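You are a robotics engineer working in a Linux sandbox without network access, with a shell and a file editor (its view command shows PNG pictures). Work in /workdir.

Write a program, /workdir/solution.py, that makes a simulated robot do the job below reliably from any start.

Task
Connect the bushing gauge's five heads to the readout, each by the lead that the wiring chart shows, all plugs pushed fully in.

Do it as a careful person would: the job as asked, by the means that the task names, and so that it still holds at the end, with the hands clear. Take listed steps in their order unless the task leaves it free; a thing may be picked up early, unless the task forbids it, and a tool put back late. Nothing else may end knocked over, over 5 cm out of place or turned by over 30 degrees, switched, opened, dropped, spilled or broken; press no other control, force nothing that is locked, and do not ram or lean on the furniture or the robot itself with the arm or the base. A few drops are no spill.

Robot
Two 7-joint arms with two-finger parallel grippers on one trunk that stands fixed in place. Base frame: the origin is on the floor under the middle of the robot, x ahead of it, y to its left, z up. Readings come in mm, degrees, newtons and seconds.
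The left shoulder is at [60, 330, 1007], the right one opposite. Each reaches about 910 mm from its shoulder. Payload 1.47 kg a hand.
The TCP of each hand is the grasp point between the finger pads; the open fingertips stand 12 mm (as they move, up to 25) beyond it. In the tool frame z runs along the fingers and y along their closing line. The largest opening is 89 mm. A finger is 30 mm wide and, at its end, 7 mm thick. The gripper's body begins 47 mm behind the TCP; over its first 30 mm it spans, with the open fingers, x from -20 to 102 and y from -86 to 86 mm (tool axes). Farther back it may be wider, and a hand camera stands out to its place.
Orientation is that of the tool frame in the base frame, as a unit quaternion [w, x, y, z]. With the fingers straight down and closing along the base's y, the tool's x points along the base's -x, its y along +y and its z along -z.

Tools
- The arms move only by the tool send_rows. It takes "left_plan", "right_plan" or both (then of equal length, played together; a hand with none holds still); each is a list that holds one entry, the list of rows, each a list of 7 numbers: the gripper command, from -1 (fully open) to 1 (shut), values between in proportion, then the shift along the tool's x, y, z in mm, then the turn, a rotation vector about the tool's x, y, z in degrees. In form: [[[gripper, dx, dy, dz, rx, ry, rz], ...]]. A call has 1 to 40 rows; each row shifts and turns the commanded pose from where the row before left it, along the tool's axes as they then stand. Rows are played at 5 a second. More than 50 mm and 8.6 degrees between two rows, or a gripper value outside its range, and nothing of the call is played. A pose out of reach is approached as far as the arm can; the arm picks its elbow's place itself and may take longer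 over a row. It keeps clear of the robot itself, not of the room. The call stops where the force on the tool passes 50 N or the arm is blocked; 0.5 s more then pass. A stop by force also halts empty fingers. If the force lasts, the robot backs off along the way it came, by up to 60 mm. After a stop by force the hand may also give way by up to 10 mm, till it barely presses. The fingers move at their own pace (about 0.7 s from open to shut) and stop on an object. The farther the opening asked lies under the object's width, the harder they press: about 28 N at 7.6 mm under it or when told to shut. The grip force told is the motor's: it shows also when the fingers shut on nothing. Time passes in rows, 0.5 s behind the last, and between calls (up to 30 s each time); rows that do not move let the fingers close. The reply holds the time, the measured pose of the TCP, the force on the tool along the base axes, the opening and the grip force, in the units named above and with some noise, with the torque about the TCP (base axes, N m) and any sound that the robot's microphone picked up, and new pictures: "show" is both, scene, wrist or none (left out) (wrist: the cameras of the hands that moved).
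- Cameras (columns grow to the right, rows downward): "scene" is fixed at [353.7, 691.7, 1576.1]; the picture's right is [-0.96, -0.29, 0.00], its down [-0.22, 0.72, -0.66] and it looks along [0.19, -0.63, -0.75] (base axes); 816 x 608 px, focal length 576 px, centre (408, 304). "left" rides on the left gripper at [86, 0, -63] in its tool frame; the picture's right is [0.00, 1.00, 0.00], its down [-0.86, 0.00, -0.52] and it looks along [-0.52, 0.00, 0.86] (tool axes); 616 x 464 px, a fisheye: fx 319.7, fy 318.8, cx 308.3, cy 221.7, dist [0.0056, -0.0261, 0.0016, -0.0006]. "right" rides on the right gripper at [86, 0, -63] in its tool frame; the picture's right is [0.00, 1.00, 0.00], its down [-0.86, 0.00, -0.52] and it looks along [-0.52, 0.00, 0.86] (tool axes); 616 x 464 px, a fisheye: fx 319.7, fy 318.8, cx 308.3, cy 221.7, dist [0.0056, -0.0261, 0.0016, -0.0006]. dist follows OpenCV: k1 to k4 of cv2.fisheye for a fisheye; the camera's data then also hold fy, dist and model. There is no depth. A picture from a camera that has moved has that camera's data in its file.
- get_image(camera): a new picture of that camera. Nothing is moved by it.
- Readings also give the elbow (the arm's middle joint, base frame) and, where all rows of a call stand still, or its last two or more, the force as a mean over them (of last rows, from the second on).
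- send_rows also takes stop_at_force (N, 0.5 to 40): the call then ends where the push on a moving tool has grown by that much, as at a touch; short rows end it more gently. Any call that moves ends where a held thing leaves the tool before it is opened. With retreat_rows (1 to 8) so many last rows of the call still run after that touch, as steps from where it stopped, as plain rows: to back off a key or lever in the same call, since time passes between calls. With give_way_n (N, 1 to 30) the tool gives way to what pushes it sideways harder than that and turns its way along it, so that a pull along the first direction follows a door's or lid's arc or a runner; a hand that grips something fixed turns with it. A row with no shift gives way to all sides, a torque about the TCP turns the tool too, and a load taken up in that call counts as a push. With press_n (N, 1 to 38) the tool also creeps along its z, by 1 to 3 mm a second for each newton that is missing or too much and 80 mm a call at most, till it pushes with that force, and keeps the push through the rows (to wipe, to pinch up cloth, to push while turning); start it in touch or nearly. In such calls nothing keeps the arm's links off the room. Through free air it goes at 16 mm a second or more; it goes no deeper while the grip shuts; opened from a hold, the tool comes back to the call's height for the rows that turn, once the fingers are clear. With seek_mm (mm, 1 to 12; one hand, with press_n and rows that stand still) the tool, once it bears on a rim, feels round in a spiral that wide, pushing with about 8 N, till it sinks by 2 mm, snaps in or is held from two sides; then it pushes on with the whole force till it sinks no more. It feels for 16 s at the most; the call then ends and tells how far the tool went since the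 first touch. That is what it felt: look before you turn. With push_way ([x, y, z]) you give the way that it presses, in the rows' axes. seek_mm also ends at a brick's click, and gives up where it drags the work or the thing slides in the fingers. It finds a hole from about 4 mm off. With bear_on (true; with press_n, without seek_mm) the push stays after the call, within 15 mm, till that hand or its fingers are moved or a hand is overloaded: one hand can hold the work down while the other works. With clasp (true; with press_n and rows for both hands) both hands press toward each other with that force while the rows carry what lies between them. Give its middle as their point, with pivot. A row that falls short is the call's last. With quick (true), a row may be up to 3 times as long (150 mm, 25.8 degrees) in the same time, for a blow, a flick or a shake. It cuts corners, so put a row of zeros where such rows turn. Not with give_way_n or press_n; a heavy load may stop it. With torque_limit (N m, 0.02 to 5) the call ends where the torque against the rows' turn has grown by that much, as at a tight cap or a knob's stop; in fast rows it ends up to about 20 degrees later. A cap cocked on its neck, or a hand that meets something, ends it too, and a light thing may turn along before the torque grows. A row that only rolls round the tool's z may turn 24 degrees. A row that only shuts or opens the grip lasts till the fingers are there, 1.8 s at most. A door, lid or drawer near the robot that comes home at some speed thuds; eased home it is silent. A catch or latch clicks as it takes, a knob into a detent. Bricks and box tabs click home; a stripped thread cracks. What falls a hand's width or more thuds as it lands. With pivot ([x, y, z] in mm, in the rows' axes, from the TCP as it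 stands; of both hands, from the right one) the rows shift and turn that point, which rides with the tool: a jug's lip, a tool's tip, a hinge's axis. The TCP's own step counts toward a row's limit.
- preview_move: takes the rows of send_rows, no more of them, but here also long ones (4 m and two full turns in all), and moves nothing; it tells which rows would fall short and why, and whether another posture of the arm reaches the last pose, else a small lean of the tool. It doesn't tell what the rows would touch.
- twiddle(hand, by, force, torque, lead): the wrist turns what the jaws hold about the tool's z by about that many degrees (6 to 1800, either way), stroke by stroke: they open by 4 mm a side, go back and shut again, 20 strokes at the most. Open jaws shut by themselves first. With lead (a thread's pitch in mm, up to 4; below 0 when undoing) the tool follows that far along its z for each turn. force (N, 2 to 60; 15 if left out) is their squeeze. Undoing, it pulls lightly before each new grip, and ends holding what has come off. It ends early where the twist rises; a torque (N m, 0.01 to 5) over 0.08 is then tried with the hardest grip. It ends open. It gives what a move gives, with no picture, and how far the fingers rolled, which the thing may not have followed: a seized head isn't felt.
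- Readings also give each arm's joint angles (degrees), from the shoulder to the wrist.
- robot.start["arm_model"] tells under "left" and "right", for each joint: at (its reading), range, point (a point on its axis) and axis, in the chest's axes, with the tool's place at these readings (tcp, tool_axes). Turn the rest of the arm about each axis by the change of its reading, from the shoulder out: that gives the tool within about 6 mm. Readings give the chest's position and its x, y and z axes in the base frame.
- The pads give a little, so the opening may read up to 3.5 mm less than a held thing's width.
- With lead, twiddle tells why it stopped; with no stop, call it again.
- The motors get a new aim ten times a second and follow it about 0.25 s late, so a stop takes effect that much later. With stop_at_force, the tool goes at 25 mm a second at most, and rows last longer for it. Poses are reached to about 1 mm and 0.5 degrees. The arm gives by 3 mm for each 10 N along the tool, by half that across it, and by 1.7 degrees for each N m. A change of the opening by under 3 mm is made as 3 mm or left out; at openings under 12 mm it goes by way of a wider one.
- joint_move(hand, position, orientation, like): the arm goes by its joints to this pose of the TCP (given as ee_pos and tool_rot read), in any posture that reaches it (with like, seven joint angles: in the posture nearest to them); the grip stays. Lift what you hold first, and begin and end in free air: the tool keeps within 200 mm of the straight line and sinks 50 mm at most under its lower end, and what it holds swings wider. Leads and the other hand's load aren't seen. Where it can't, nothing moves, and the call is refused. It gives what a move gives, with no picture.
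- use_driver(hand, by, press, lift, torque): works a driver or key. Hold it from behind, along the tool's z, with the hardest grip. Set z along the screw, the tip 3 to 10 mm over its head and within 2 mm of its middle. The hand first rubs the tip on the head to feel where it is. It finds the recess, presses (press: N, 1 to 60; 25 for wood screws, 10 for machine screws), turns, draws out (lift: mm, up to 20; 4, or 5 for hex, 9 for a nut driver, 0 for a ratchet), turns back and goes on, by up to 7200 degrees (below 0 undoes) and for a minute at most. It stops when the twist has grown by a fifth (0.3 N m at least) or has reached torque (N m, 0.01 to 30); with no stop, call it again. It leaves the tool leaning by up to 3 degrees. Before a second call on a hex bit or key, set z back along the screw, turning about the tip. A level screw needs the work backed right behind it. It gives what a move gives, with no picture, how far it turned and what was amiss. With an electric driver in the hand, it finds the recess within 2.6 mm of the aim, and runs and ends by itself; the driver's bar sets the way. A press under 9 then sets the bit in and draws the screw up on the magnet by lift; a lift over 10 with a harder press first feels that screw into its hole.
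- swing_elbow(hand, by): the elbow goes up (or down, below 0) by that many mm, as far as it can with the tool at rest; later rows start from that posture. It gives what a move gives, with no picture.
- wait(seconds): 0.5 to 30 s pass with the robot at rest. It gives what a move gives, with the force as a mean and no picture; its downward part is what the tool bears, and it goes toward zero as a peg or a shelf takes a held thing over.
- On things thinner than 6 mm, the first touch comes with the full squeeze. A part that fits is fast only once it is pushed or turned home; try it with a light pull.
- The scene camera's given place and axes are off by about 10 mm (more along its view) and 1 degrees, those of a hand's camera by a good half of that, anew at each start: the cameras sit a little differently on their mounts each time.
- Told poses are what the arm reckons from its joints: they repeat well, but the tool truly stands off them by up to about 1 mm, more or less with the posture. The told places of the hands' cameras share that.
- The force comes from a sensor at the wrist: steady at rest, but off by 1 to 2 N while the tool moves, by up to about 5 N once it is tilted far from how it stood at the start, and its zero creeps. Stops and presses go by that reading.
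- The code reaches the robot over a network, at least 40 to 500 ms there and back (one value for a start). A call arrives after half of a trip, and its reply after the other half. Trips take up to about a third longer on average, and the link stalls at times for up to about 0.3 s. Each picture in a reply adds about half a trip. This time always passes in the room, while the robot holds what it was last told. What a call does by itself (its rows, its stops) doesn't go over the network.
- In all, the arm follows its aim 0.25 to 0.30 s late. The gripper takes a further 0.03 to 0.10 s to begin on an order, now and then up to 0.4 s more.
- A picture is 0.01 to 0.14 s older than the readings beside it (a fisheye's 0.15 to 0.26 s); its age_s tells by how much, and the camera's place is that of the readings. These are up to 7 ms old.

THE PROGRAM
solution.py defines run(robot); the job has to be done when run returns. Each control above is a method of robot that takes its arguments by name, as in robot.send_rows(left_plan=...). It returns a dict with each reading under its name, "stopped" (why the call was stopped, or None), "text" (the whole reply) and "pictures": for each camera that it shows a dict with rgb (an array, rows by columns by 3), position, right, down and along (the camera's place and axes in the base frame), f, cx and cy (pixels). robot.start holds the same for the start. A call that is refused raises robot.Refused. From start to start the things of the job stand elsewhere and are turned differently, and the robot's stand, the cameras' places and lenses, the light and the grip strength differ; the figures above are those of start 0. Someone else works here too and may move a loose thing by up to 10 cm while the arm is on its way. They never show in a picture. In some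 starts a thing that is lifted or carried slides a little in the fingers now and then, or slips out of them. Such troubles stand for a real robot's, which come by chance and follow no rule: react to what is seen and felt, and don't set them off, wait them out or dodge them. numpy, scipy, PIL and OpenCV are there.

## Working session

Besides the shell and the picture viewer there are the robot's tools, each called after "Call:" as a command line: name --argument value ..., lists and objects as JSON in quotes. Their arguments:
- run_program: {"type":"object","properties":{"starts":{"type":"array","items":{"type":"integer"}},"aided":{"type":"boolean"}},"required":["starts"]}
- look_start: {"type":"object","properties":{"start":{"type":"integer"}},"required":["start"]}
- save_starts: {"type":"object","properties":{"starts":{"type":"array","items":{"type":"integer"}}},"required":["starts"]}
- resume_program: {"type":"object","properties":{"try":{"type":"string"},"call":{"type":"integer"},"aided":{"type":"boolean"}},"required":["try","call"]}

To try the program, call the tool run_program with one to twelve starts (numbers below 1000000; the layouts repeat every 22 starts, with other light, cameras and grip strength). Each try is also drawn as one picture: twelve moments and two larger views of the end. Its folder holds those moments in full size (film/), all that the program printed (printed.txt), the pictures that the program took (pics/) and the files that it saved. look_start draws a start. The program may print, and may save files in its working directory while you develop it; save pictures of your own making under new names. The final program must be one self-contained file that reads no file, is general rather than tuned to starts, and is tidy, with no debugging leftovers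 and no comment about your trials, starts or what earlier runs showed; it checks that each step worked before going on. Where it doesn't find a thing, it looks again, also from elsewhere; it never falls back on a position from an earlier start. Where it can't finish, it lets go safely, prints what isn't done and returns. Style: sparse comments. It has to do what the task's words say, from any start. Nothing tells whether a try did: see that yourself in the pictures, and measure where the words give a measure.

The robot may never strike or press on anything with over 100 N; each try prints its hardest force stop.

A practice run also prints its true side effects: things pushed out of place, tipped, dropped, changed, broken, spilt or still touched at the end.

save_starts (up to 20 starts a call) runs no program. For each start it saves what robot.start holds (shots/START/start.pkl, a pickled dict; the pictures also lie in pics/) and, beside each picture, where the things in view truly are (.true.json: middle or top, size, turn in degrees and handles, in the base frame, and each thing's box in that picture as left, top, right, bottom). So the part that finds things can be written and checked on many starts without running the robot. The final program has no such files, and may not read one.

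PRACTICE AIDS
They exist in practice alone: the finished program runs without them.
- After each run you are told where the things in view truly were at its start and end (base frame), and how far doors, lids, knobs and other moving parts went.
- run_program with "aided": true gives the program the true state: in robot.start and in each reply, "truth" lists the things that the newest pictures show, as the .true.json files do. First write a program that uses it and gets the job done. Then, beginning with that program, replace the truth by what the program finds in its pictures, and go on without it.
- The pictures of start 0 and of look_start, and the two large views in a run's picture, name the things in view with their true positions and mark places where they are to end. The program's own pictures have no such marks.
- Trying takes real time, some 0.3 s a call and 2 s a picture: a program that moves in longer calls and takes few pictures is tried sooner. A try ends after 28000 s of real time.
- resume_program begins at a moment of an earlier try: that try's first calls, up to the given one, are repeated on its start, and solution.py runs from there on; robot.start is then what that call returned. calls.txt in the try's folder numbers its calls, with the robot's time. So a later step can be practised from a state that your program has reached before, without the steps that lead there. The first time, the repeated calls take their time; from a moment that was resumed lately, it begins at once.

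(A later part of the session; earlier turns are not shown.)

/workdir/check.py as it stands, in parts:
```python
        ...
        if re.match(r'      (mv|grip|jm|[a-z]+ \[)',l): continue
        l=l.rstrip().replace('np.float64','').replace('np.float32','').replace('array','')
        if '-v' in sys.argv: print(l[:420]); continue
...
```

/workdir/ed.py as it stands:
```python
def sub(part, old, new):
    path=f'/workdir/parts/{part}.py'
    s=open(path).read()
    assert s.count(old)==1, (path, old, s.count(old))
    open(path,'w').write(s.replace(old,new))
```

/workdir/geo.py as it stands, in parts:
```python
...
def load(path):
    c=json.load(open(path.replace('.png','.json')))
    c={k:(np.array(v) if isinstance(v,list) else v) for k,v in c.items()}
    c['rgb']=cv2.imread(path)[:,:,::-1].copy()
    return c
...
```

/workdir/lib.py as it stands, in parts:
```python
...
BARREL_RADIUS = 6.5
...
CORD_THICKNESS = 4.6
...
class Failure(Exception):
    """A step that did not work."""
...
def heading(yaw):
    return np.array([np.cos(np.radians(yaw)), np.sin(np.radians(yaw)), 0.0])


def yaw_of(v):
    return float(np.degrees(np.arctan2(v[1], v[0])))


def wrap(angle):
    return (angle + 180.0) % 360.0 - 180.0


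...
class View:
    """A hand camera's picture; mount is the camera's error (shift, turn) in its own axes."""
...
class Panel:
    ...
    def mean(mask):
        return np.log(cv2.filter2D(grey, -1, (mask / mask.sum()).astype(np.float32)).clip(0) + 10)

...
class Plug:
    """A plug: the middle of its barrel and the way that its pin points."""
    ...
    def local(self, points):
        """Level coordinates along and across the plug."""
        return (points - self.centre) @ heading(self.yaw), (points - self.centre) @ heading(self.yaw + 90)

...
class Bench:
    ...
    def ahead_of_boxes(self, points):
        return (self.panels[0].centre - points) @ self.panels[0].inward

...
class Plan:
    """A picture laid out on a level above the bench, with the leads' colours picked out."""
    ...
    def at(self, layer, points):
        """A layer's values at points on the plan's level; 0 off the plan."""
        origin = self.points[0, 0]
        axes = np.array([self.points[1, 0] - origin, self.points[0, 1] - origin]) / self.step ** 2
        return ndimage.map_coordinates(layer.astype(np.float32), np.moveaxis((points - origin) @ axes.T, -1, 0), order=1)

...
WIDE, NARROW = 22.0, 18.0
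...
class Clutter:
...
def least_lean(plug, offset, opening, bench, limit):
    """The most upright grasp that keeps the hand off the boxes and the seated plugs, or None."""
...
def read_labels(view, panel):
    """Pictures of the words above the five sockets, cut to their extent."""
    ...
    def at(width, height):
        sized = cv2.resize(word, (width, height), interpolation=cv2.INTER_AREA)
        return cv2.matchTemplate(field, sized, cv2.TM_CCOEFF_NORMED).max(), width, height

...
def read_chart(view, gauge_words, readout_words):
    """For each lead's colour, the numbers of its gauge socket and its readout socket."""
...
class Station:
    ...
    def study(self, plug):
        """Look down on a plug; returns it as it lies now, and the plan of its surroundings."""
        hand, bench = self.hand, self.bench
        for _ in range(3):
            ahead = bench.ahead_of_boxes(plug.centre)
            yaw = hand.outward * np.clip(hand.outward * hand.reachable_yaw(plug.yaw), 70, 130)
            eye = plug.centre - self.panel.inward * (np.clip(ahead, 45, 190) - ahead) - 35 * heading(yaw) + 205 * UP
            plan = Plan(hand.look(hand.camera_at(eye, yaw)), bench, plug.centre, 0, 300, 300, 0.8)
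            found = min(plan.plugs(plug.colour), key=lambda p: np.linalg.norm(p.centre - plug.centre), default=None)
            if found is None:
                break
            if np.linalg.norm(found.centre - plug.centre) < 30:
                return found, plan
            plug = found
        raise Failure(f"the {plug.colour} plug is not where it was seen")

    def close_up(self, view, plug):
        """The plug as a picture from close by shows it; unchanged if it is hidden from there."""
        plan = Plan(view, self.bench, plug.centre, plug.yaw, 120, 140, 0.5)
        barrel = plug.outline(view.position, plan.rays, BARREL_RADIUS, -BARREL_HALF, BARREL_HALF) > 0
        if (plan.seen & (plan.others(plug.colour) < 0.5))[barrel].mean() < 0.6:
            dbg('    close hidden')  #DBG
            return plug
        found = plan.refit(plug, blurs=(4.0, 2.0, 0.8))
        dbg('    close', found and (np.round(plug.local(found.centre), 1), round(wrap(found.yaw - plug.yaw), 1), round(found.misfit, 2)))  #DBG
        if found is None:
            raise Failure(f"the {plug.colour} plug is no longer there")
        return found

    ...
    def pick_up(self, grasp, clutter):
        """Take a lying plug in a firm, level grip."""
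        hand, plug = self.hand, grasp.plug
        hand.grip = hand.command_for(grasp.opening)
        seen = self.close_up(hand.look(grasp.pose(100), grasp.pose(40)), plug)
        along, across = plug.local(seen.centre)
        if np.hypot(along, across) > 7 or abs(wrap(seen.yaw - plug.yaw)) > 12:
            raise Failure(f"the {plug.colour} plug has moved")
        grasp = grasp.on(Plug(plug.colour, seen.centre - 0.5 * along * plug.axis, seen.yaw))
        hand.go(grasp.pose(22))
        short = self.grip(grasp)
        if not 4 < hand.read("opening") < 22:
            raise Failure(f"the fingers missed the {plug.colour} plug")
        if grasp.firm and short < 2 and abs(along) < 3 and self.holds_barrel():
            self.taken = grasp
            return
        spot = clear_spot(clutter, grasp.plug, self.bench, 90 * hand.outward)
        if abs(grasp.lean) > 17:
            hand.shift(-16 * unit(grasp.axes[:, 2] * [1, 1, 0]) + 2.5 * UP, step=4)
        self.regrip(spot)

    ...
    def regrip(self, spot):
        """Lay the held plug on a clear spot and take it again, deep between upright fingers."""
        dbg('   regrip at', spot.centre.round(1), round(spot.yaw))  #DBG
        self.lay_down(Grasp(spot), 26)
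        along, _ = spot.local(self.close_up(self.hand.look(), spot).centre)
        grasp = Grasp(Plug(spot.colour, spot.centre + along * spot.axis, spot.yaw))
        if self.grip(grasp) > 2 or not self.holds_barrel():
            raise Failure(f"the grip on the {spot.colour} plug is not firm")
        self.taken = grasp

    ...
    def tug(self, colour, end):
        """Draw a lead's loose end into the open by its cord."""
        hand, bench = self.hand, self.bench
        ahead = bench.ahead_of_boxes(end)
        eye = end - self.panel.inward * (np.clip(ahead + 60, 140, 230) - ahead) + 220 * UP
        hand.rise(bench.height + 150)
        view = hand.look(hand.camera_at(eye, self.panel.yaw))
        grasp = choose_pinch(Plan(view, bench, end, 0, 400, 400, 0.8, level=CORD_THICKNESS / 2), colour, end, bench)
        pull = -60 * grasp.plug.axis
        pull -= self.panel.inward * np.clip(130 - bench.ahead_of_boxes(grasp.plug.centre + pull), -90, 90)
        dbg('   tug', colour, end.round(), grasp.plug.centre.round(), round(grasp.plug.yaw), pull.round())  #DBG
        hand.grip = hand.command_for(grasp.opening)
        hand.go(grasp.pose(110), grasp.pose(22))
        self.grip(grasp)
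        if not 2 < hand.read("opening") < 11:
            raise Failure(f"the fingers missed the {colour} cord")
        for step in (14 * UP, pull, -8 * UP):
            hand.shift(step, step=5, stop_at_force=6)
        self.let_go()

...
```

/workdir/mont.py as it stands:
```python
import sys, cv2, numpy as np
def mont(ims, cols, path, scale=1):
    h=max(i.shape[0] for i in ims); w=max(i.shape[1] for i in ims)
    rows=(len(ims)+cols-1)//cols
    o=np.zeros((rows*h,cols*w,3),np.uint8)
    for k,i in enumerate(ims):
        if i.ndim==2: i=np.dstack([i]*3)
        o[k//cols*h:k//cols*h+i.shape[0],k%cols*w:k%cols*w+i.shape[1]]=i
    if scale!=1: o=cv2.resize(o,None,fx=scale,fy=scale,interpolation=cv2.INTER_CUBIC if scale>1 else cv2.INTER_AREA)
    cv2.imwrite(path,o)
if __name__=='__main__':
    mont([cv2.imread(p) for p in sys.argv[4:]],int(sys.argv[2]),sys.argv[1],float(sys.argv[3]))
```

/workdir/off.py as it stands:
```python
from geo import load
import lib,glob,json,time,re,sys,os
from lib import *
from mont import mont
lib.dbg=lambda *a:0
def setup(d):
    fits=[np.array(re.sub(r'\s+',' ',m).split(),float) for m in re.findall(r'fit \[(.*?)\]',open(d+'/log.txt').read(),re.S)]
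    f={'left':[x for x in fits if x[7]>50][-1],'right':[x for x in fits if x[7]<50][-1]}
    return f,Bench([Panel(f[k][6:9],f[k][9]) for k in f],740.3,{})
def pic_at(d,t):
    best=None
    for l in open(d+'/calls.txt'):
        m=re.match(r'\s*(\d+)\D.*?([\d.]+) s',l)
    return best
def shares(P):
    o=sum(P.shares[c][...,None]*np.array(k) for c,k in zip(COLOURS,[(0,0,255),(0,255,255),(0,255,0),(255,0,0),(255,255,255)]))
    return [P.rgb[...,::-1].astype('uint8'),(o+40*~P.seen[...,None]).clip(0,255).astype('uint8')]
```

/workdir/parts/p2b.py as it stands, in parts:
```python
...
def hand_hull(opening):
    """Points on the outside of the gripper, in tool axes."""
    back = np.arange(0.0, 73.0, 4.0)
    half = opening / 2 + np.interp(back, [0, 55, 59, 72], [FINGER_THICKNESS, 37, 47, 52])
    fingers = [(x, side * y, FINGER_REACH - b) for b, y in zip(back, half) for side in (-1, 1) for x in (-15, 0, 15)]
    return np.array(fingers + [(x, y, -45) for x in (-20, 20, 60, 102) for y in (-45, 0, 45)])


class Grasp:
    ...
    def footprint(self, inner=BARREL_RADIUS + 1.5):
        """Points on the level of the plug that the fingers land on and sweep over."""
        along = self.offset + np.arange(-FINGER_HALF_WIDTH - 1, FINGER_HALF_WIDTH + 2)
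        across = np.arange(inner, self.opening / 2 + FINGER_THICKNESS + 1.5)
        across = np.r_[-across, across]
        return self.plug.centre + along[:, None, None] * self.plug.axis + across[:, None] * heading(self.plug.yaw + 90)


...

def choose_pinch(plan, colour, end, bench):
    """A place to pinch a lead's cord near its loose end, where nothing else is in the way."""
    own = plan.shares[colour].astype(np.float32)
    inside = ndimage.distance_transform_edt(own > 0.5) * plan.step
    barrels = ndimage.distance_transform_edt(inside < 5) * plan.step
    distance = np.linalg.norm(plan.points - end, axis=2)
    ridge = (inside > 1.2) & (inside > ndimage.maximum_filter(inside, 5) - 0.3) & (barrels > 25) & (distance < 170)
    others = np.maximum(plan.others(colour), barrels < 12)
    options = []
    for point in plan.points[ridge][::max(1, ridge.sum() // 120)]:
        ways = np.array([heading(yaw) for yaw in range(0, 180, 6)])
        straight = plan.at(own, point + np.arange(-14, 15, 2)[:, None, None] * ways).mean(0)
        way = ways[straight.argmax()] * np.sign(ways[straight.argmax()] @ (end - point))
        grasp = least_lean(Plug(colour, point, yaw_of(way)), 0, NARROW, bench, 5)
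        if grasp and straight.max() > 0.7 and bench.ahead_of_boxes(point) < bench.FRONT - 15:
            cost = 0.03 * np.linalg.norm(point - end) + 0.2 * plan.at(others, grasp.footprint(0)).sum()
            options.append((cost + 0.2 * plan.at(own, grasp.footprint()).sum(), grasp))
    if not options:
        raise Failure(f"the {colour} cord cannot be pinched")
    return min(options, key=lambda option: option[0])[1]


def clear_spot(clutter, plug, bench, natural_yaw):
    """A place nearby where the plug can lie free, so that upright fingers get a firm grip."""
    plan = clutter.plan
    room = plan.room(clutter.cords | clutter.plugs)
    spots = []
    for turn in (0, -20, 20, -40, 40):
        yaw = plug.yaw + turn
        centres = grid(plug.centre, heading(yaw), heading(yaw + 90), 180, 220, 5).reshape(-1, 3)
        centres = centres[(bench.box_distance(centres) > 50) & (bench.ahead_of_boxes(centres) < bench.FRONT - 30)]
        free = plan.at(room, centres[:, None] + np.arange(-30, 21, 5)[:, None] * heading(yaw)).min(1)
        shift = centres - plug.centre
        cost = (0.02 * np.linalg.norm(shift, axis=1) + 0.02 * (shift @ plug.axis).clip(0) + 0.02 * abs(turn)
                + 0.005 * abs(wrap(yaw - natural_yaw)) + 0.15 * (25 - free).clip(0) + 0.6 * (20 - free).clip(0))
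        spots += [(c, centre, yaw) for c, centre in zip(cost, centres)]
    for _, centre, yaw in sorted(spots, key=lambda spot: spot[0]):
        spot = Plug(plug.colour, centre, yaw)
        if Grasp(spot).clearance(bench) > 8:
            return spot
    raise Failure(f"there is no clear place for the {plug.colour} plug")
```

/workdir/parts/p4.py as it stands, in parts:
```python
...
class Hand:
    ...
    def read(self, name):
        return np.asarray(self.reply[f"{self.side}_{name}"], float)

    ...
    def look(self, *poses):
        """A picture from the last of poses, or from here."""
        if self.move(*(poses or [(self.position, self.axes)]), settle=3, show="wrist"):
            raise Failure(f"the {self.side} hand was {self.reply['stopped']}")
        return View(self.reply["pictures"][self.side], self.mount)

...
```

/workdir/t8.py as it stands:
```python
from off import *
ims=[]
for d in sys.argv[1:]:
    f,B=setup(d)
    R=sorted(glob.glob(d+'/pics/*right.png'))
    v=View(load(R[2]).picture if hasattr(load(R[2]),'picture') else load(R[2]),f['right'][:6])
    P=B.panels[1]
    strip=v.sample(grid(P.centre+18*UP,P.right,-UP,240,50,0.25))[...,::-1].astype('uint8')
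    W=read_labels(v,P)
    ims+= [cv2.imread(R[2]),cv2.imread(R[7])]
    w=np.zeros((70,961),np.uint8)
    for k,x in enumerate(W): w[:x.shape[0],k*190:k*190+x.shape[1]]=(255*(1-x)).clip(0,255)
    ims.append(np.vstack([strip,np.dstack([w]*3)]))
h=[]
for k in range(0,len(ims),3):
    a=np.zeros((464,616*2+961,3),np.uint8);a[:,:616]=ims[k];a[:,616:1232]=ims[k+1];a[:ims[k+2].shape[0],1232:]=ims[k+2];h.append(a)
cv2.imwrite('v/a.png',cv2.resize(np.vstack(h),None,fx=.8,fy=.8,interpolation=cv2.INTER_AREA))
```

```bash
cd /workdir && python check.py runs/018_start{6,8,12}; grep -h '  chart' runs/018*/log.txt | sed 's/np.float32//g;s/array//g' | cut -c52-220; python t8.py runs/018_start12; python mont.py v/b.png 3 1 $(ls runs/018_start12/pics/*right.png | tail -5)
```

```text
##### runs/018_start6
[JOINT MOVE REFUSED]
g-green 99.1 (476,309,126) ft7.8
r-blue 146.4 (687,-311,274) ft9.4
g-white 187.9 (653,522,91) ft7.8
g-blue 231.3 (590,358,121) c47.6 o-20 l-5.0 r4.6 [FAILED the blue cord cannot be pinched]
g-blue 251.1 (590,358,121) c48.2 o-20 l-5.0 r4.6 [FAILED the blue cord cannot be pinched]
g-blue 270.9 [FAILED the blue cord cannot be pinched]
r-white 284.8 (631,-60,259) c2.7 o-8.0 l10.0 r4.6 regrip [close None] [FAILED the white plug is no longer there]
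r-white 320.1 (528,-43,253) ft8.8
r-yellow 363.4 (604,-240,277) ft8.1
g-red 403.7 (530,483,96) ft7.9
g-yellow 445.8 (566,363,102) c2.7 o10 l0.0 r0.0 regrip ft7.5
r-red 507.6 (575,-86,279) ft8.1
r-green 549.6 (654,-273,272) ft7.9
g-blue 590.3 (588,346,96) c1.8 o10 l0.0 r0.0 regrip ft9.1 i:y-0.8 i:r-0.8 i:b-0.7 i:w-0.3 i:g-0.6 i:y0.3 i:r0. i:b0.5 i:w0.5 i:g0.1
##### runs/018_start8
g-green 106.3 (509,362,90) ft7.8
g-white 151.6 (580,358,84) c2.3 o15 l0.0 r0.0 regrip ft8.2
g-blue 214.4 (638,334,90) c0.5 o-8.0 l-10.0 r0.0 regrip ft9.1
r-blue 279.4 (638,-242,255) c0.9 o0 l5.0 r0.0 regrip ft8.3
r-yellow 343.2 (597,-260,270) ft7.9
r-green 388.0 (506,-222,279) ft7.2
r-red 432.9 (462,-155,283) ft7.8
g-red 474.6 (533,342,75) ft7.4
g-yellow 518.4 (596,339,97) ft7.7
r-white 563.4 (564,-224,293) ft9.2 i:y0. i:r0.1 i:b0.1 i:w0.6 i:g0.3 i:y0.9 i:r0.8 i:b1.2 i:w1.4 i:g1.2
##### runs/018_start12
[STOPPED the wiring chart could not be read]
] (([4, 0, 2, 3, 1]), (0.17505163), (0.0037142038)) (([1, 3, 0, 4, 2]), (0.87757146), (0.09580088))
] (([0, 1, 2, 3, 4]), (0.63738304), (0.1468451)) (([1, 3, 0, 4, 2]), (0.87953204), (0.10373926))
] (([0, 2, 1, 4, 3]), (0.29008418), (0.08496237)) (([1, 3, 0, 4, 2]), (0.87005156), (0.098921776))
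] (([0, 1, 2, 3, 4]), (0.8184529), (0.35411978)) (([1, 3, 0, 4, 2]), (0.878162), (0.084321976))
] (([0, 1, 2, 3, 4]), (0.805227), (0.40713167)) (([2, 3, 0, 4, 1]), (0.71890557), (0.04748249))
] (([0, 1, 2, 3, 4]), (0.5712742), (0.011118174)) (([1, 3, 0, 4, 2]), (0.8808161), (0.08279467))
] (([0, 1, 2, 3, 4]), (0.8298453), (0.39231253)) (([1, 3, 0, 4, 2]), (0.88950664), (0.099648476))
] (([0, 1, 2, 3, 4]), (0.83927035), (0.40337515)) (([1, 3, 0, 4, 2]), (0.8823949), (0.09942675))
] (([0, 1, 2, 3, 4]), (0.81752723), (0.40243268)) (([1, 3, 0, 4, 2]), (0.9110971), (0.09530878))
] (([0, 1, 2, 3, 4]), (0.79874146), (0.41577435)) (([1, 3, 0, 4, 2]), (0.9064024), (0.10193968))
] (([0, 1, 2, 3, 4]), (0.8093513), (0.2968974)) (([1, 3, 0, 4, 2]), (0.89328265), (0.11384106))
] (([0, 1, 2, 3, 4]), (0.8092685), (0.27313662)) (([1, 3, 0, 4, 2]), (0.8930378), (0.106182575))
] (([0, 1, 2, 3, 4]), (0.5909189), (0.013397694)) (([1, 3, 0, 4, 2]), (0.90085787), (0.10116148))
] (([0, 1, 2, 3, 4]), (0.84872204), (0.4122107)) (([1, 3, 0, 4, 2]), (0.90411615), (0.08241892))
] (([0, 1, 2, 3, 4]), (0.81899893), (0.41049767)) (([1, 3, 0, 4, 2]), (0.8985774), (0.08889341))
] (([0, 1, 2, 3, 4]), (0.83189875), (0.41910434)) (([1, 3, 0, 4, 2]), (0.8807661), (0.05051756))
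] (([0, 1, 2, 3, 4]), (0.8194364), (0.39645314)) (([1, 3, 0, 4, 2]), (0.8932094), (0.091510296))
```

View /workdir/v/b.png

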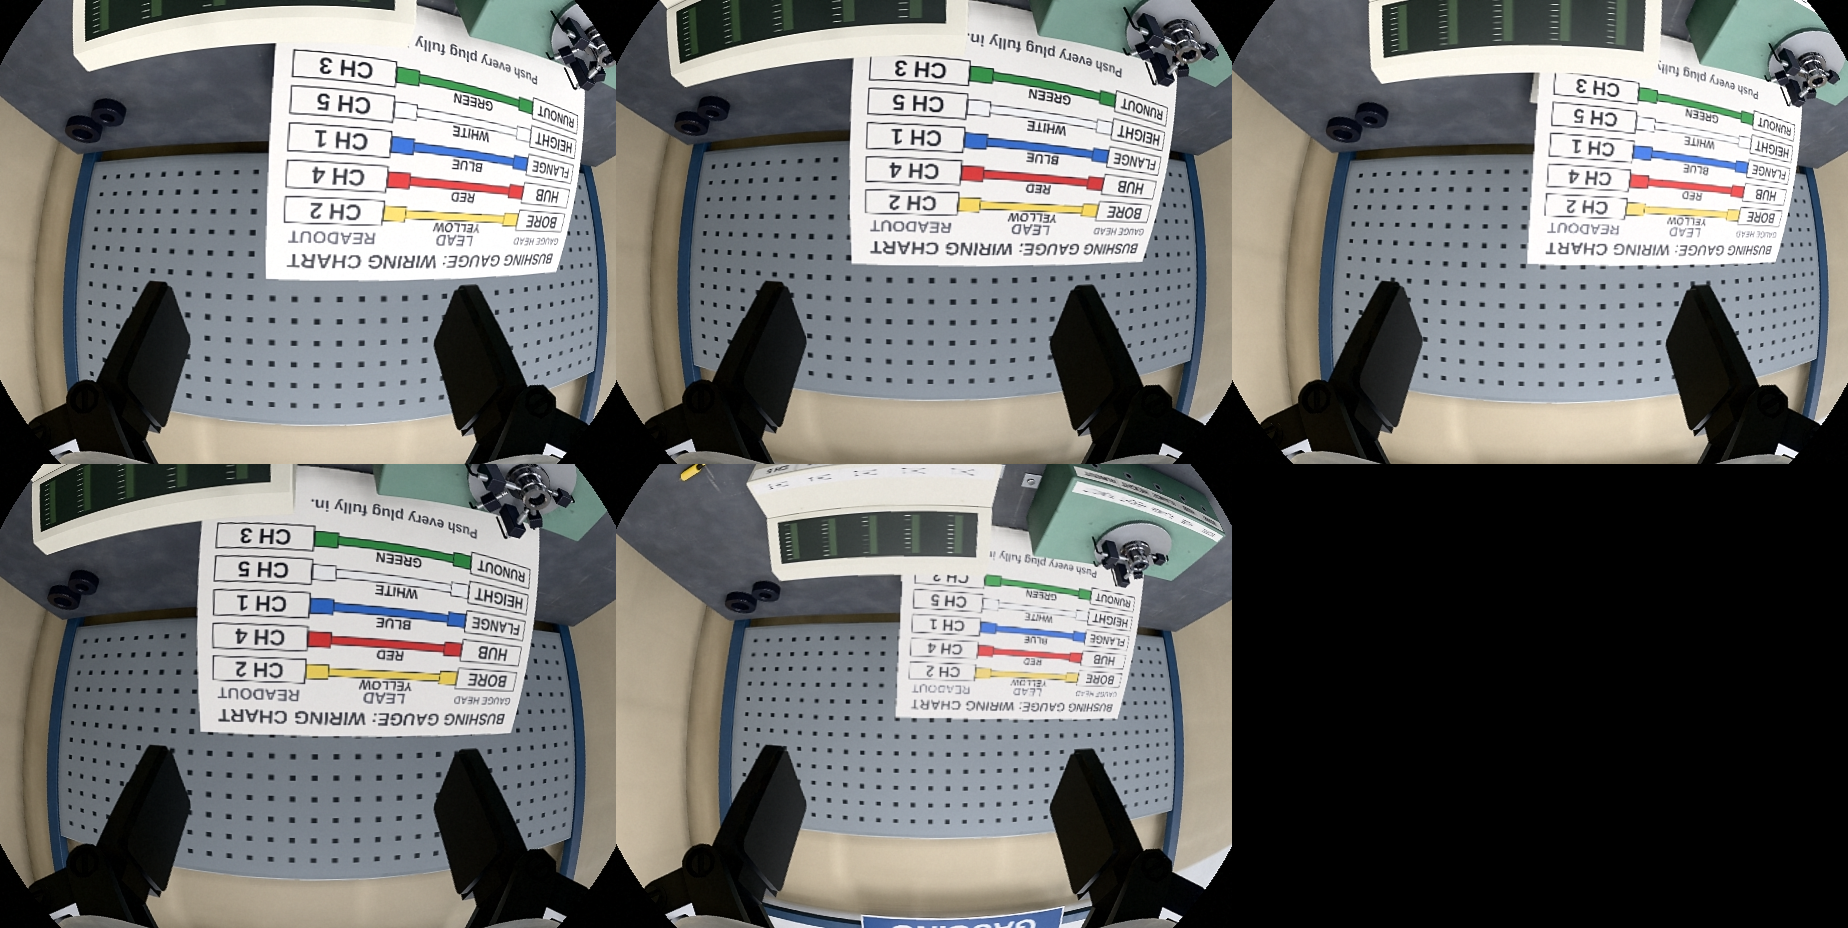

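```bash
cd /workdir && python - <<'E'
from ed import sub
sub('p3','-right, -down, 900, 800, 1.0))','-right, -down, 1500, 900, 1.0))')
sub('p3','if min(heads[1], channels[1]) > 0.65 and','if min(heads[1], channels[1]) > 0.72 and')
sub('p6','((40, -60, 240, 46), (70, -100, 230, 50), (100, -30, 260, 46), (60, -140, 250, 46), (200, -60, 270, 48))','((50, -120, 250, 45), (70, -160, 260, 45), (50, -70, 250, 45), (110, -140, 290, 43), (90, -200, 260, 45),\n               (90, -20, 270, 45))')
E
./mk; cat > t9.py <<'E'
from off import *
import lib
for d in sys.argv[1:]:
    f,B=setup(d)
    L=sorted(glob.glob(d+'/pics/*left.png'));R=sorted(glob.glob(d+'/pics/*right.png'))
    pic=lambda p:(lambda x:x.picture if hasattr(x,'picture') else x)(load(p))
    G=read_labels(View(pic(L[2]),f['left'][:6]),B.panels[0]);W=read_labels(View(pic(R[2]),f['right'][:6]),B.panels[1])
    for p in R[7:12]:
        v=View(pic(p))
        if v.axes[2,2]<-0.5: break
        lib.dbg=lambda *a:print(d[5:],p[-13:-10],a[2][0],a[3][0],np.round([a[2][1],a[2][2],a[3][1],a[3][2]],2))
        t=time.time()
        try: read_chart(v,G,W)
        except Failure as e: print(e)
E
python t9.py runs/018_start{12,3,9,5}; grep -n 'g-blue\|== gauge blue\|== readout white\|FAILED' runs/018_start6/log.txt | cut -c1-100;  ls runs/018_start6/pics/*.png | sed 's/.*\///' | tr '\n' ' ' | cut -c300-1200; cat geo.py | head -20; cat runs/018_start6/pics/048_left.json | head -c 600
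```

```text
018_start12 025 [0 1 2 3 4] [1 3 0 4 2] [0.83 0.39 0.88 0.1 ]
018_start12 027 [0 1 2 3 4] [1 3 0 4 2] [0.83 0.36 0.88 0.11]
018_start12 028 [0 1 2 3 4] [1 3 0 4 2] [0.83 0.39 0.87 0.1 ]
018_start12 030 [0 1 2 3 4] [1 3 0 4 2] [0.82 0.36 0.88 0.09]
018_start12 031 [0 1 2 3 4] [2 3 0 4 1] [0.81 0.42 0.72 0.05]
the wiring chart could not be read
018_start3 025 [0 1 2 3 4] [1 3 0 4 2] [0.84 0.39 0.88 0.09]
018_start3 026 [0 1 2 3 4] [1 3 0 4 2] [0.83 0.4  0.89 0.1 ]
018_start3 028 [0 1 2 3 4] [1 3 0 4 2] [0.84 0.4  0.88 0.1 ]
018_start9 025 [0 1 2 3 4] [1 3 0 4 2] [0.83 0.42 0.88 0.05]
018_start9 026 [0 1 2 3 4] [1 3 0 4 2] [0.82 0.4  0.89 0.09]
018_start5 025 [0 1 2 3 4] [1 3 0 4 2] [0.82 0.4  0.91 0.09]
018_start5 026 [0 1 2 3 4] [1 3 0 4 2] [0.8  0.42 0.91 0.11]
189:== gauge blue 231.3 try 1 missing set()
198:   FAILED the blue cord cannot be pinched
217:== gauge blue 251.1 try 2 missing set()
226:   FAILED the blue cord cannot be pinched
245:== gauge blue 270.9 try 3 missing set()
247:   FAILED the blue cord cannot be pinched
265:== readout white 284.8 try 1 missing set()
285:   FAILED the white plug is no longer there
300:== readout white 320.1 try 2 missing set()
532:== gauge blue 590.3 try 4 missing set()
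57_left.png 067_left.png 077_left.png 079_right.png 080_right.png 081_right.png 091_right.png 101_left.png 102_right.png 104_left.png 105_left.png 114_left.png 124_left.png 125_right.png 126_left.png 128_left.png 133_left.png 134_right.png 135_left.png 138_left.png 142_left.png 143_right.png 145_left.png 149_left.png 150_right.png 151_right.png 153_right.png 163_right.png 167_left.png 168_right.png 169_right.png 171_right.png 179_right.png 188_left.png 189_right.png 191_right.png 192_right.png 201_right.png 209_left.png 211_right.png 212_left.png 213_left.png 222_left.png 230_left.png 231_right.png 232_left.png 234_left.png 244_left.png 252_left.png 261_left.png 262_right.png 263_right.png 264_right.png 272_right.png 281_left.png 282_right.png 283_right.png 284_right.png 293_right.png 302_left.png 303_left.png 304_left.png 314_left.png 322_left.png 331_left.png 336_right.png 
import json, cv2, numpy as np
def load(path):
    c=json.load(open(path.replace('.png','.json')))
    c={k:(np.array(v) if isinstance(v,list) else v) for k,v in c.items()}
    c['rgb']=cv2.imread(path)[:,:,::-1].copy()
    return c
def project(c,P):
    d=np.asarray(P,float)-c['position']
    x,y,z=d@c['right'],d@c['down'],d@c['along']
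    if 'dist' not in c: return np.stack([c['cx']+c['f']*x/z,c['cy']+c['f']*y/z],-1)
    r=np.hypot(x,y)+1e-9; t=np.arctan2(r,z); k=c['dist']
    s=t*(1+k[0]*t**2+k[1]*t**4+k[2]*t**6+k[3]*t**8)/r
    return np.stack([c['cx']+c['f']*x*s,c['cy']+c['fy']*y*s],-1)
def ray(c,uv):
    uv=np.asarray(uv,float)
    x=(uv[...,0]-c['cx'])/c['f'];y=(uv[...,1]-c['cy'])/c.get('fy',c['f'])
    if 'dist' in c:
        r=np.hypot(x,y)+1e-9;t=r.copy();k=c['dist']
        for _ in range(12): t=r/(1+k[0]*t**2+k[1]*t**4+k[2]*t**6+k[3]*t**8)
        x,y,z=x/r*np.sin(t),y/r*np.sin(t),np.cos(t)cat: runs/018_start6/pics/048_left.json: No such file or directory
```

```bash
cd /workdir/runs/018_start6/pics && python ../../../mont.py ../../../v/b.png 3 1 124_left.png 126_left.png 128_left.png 151_right.png 153_right.png 163_right.png; sed -n 265,286p ../log.txt | cut -c1-170
```

```text
== readout white 284.8 try 1 missing set()
      mv r 289.1 [ 627.4 -109.4  888.4] [ 0.2 -0.4 -0.1] [0.  0.2 0. ] 21.6 -44.9  
      white [([631.3, -60.4], np.float64(79.1), 0.16, 0.0), ([631.4, -59.8], np.float64(-101.4), 0.06, 1.77)]
      red [([576.0, -105.1], np.float64(94.5), 0.13, 0.0), ([576.0, -104.3], np.float64(-85.3), 0.03, 1.39)]
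      white [([631.3, -60.4], np.float64(79.1), 0.16, 0.0), ([631.4, -59.8], np.float64(-101.4), 0.06, 1.77)]
   grasp [631.4 -59.8 746.4] 259 cost 2.7 off -8.0 lean 10.0 22.0 4.6
      mv r 291.7 [622.2 -49.8 808.5] [-0.5  0.2  0.1] [ 0.1 -0.5  0.1] 21.6 -24.6  
    close (array([1.7, 0.9]), np.float64(1.6), 0.09)
      mv r 293.1 [625.7 -51.6 790.8] [-0.3  0.   0. ] [ 0.2 -0.1  0. ] 21.6 -25.6  
      mv r 294.8 [628.4 -52.1 775. ] [ 0.8  0.  -0.1] [ 0.2  0.1 -0.1] 21.6 -26.0  
      mv r 297.3 [629.5 -52.3 769.1] [-0.3  0.1  1.4] [-0.6  0.   1.8] 21.6 -25.1  
      grip 298.6 0 12.8 28.2 [-0.1  0.   0.9]
    grip short 0.0 12.8 [-0.1  0.   0.9]
   regrip at [533.5 -43.8 746.4] 260
      mv r 302.4 [534.8 -36.3 778.1] [-0.4  0.6  0.7] [ 0.2 -0.1 -0.1] 12.8 -25.3  
      mv r 305.9 [534.4 -35.7 764.8] [-0.3 -0.2  4. ] [0.1 0.  0.2] 12.8 -24.8 stopped in row 14 (right hand): the force on the tool changed by as much as was asked; the 
      mv r 306.8 [534.1 -35.9 769.4] [ 0.   0.  -0.6] [-0.1 -0.2  0.1] 12.8 -24.8  
      grip 308.1 22.0 21.6 0.0 [-0.1 -0.1 -0.3]
      mv r 309.6 [534.1 -35.9 768.7] [0. 0. 0.] [ 0.  -0.1  0. ] 21.6 -24.8  
    close None
   FAILED the white plug is no longer there
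      mv r 311.7 [534.1 -35.9 818.7] [ 0.  -0.3  0.3] [ 0.1 -0.1 -0.2] 21.6 -27.6  
```

View /workdir/v/b.png

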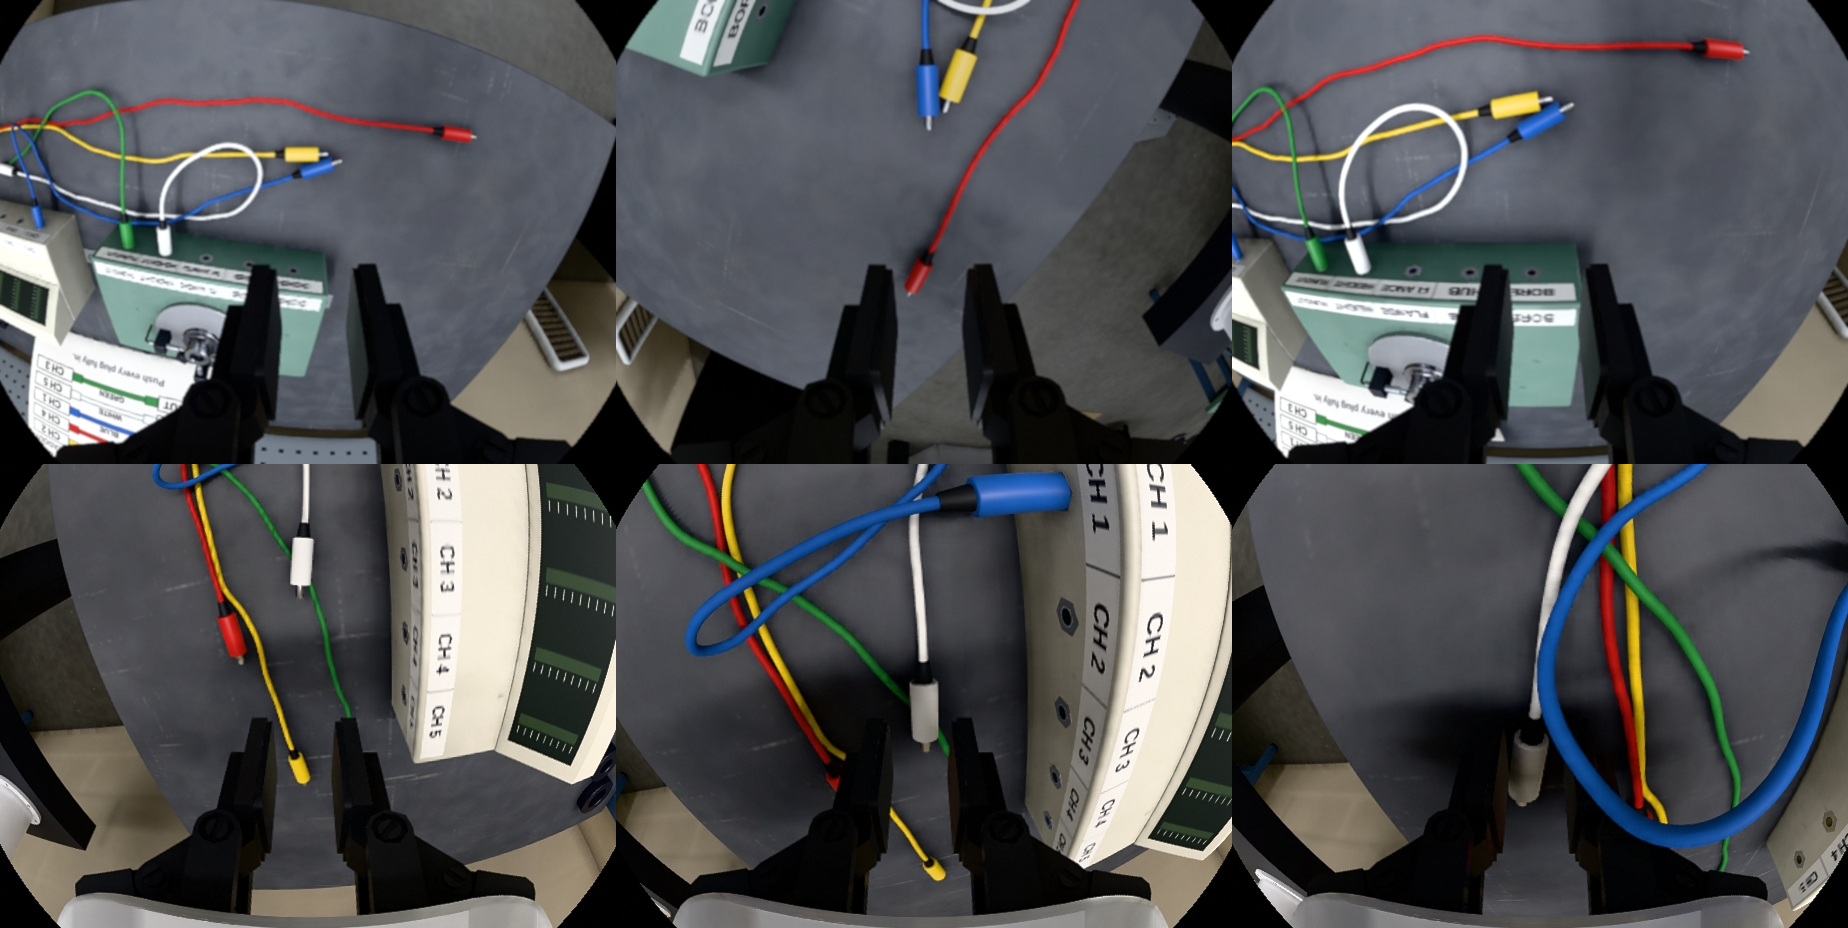

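```bash
cd /workdir && cat > t10.py <<'E'
from off import *
d='runs/018_start6'
f,B=setup(d)
v=View(load(d+'/pics/128_left.png'),f['left'][:6])
end=np.array([590,358,746.8])
P=Plan(v,B,end,0,400,400,0.8,level=2.3)
own=P.shares['blue'].astype(np.float32)
inside = ndimage.distance_transform_edt(own > 0.5) * P.step
barrels = ndimage.distance_transform_edt(inside < 5) * P.step
distance = np.linalg.norm(P.points - end, axis=2)
ridge = (inside > 1.2) & (inside > ndimage.maximum_filter(inside, 5) - 0.3) & (barrels > 25) & (distance < 170)
print(ridge.sum(),inside.max())
for point in P.points[ridge][::8]:
    ways = np.array([heading(yaw) for yaw in range(0, 180, 6)])
    straight = P.at(own, point + np.arange(-14, 15, 2)[:, None, None] * ways).mean(0)
    way = ways[straight.argmax()] * np.sign(ways[straight.argmax()] @ (end - point))
    g=least_lean(Plug('blue', point, yaw_of(way)), 0, NARROW, B, 5)
    print(point.round(),straight.max().round(2),g and g.lean)
a=shares(P);a[1][ridge]=(255,0,255)
mont(a,2,'v/a.png',1.4)
E
python t10.py
```

```text
138 7.37563556583431
[675. 211. 743.] 0.98 None
[671. 220. 743.] 0.97 None
[664. 230. 743.] 1.0 None
[660. 236. 743.] 1.0 None
[653. 245. 743.] 1.0 None
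[649. 250. 743.] 1.0 None
[642. 263. 743.] 1.0 None
[640. 264. 743.] 1.0 None
[639. 268. 743.] 1.0 None
[637. 271. 743.] 1.0 None
[636. 273. 743.] 1.0 None
[631. 284. 743.] 1.0 None
[629. 288. 743.] 0.93 None
[628. 291. 743.] 0.81 None
[626. 294. 743.] 0.78 None
[624. 295. 743.] 0.79 None
[618. 308. 743.] 0.78 None
[612. 320. 743.] 1.0 None
```

View /workdir/v/a.png

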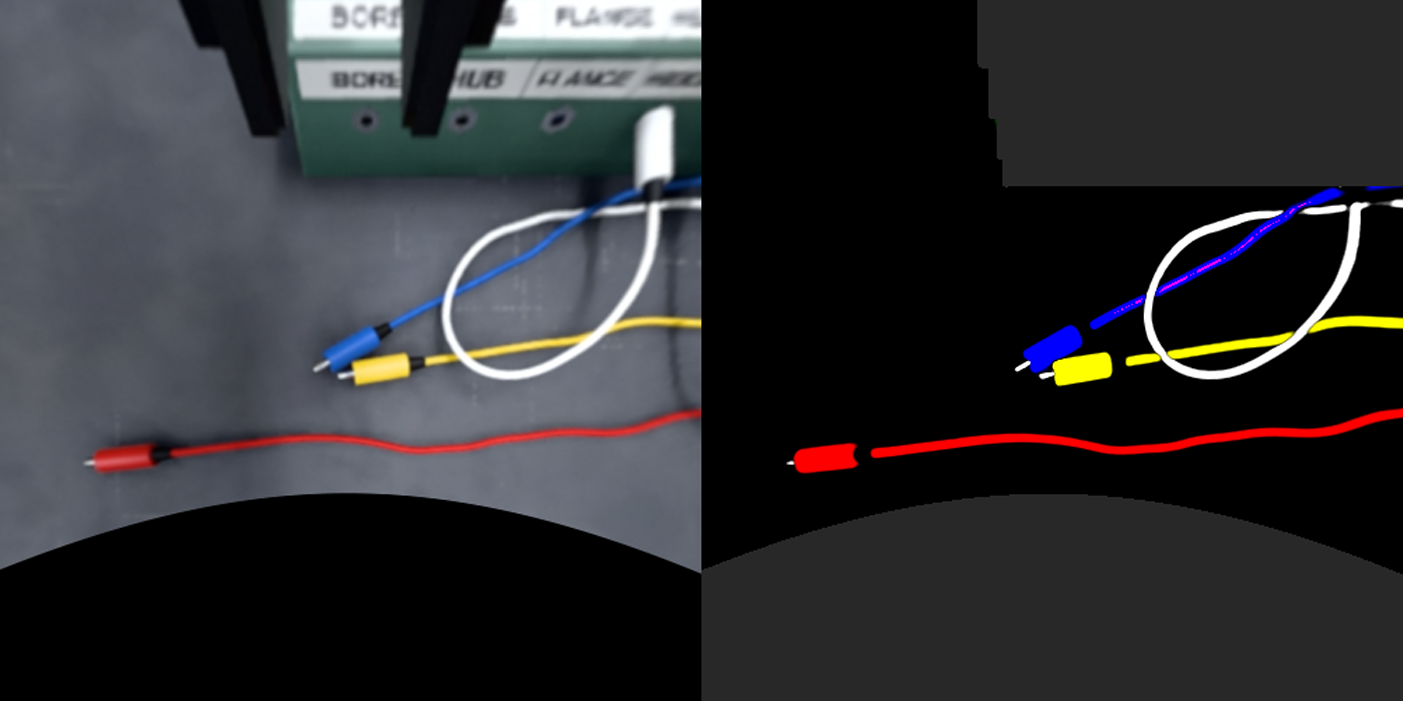

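```bash
cd /workdir && python - <<'E'
from ed import sub
s=open('parts/p2b.py').read()
a=s.index('def choose_pinch'); b=s.index('def clear_spot')
s=s[:a]+'''def choose_pinch(plan, colour, end, bench):
    """A clear place to pinch a lead's cord near its loose end, and the way along the cord to that end."""
    own = plan.shares[colour]
    inside = ndimage.distance_transform_edt(own > 0.5) * plan.step
    from_barrel = ndimage.distance_transform_edt(np.pad(inside < 5, 1))[1:-1, 1:-1] * plan.step
    middle = (inside > 1.2) & (inside > ndimage.maximum_filter(inside, 5) - 0.3) & (from_barrel > 25)
    middle &= (np.linalg.norm(plan.points - end, axis=2) < 190) & (bench.ahead_of_boxes(plan.points) < bench.FRONT - 15)
    others = np.maximum(plan.others(colour), from_barrel < 8)
    ways = np.array([heading(yaw) for yaw in range(0, 180, 6)])
    options = []
    for point in plan.points[middle][::max(1, middle.sum() // 80)]:
        straight = plan.at(own, point + np.arange(-14, 15, 2)[:, None, None] * ways).mean(0)
        way = ways[straight.argmax()] * np.copysign(1, ways[straight.argmax()] @ (end - point))
        for turn in (0, 180):
            stand_in = Plug(colour, [*point[:2], bench.height + BARREL_RADIUS], yaw_of(way) + turn)
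            grasp = least_lean(stand_in, 0, NARROW, bench, 5)
            if grasp and straight.max() > 0.7:
                cost = 0.03 * np.linalg.norm(point - end) + 0.005 * turn
                cost += 0.03 * (plan.at(others, grasp.footprint(0)).sum() + plan.at(own, grasp.footprint()).sum())
                options.append((cost, grasp, way))
    if not options:
        raise Failure(f"the {colour} cord cannot be pinched")
    return min(options, key=lambda option: option[0])[1:]


'''+s[b:]
open('parts/p2b.py','w').write(s)
sub('p2b','''    return np.array(fingers + [(x, y, -45) for x in (-20, 20, 60, 102) for y in (-45, 0, 45)])''','''    body = [(x, side * y, -45) for x, y in ((-20, 45), (20, 45), (60, 30), (102, 28)) for side in (-1, 0, 1)]
    return np.array(fingers + body)''')
sub('p5','''        grasp = choose_pinch(Plan(view, bench, end, 0, 400, 400, 0.8, level=CORD_THICKNESS / 2), colour, end, bench)
        pull = -60 * grasp.plug.axis
''','''        plan = Plan(view, bench, end, 0, 400, 400, 0.8, level=CORD_THICKNESS / 2)
        grasp, way = choose_pinch(plan, colour, end, bench)
        pull = -45 * way
''')
sub('p5','''        along, _ = spot.local(self.close_up(self.hand.look(), spot).centre)
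        grasp =''','''        along, _ = spot.local((self.close_up(self.hand.look(), spot) or spot).centre)
        grasp =''')
sub('p5','''        """The plug as a picture from close by shows it; unchanged if it is hidden from there."""''','''        """The plug as a picture from close by shows it: unchanged if it is hidden, None if it is gone."""''')
sub('p5','''        if found is None:
            raise Failure(f"the {plug.colour} plug is no longer there")
        return found
''','''        return found
''')
sub('p5','''        along, across = plug.local(seen.centre)
        if np.hypot(along, across) > 7 or abs(wrap(seen.yaw - plug.yaw)) > 12:
            raise Failure(f"the {plug.colour} plug has moved")
''','''        if not seen or np.linalg.norm(seen.centre - plug.centre) > 7 or abs(wrap(seen.yaw - plug.yaw)) > 12:
            raise Failure(f"the {plug.colour} plug has moved")
        along, _ = plug.local(seen.centre)
''')
E
./mk; cat >> t10.py <<'E'
g,w=choose_pinch(P,'blue',end,B);print(g.plug.centre,g.plug.yaw,g.lean,w)
E
python t10.py | tail -1
```

```text
[611.6 322.  746.8] 114.00000000000001 0.0 [-0.40673664  0.91354546  0.        ]
```

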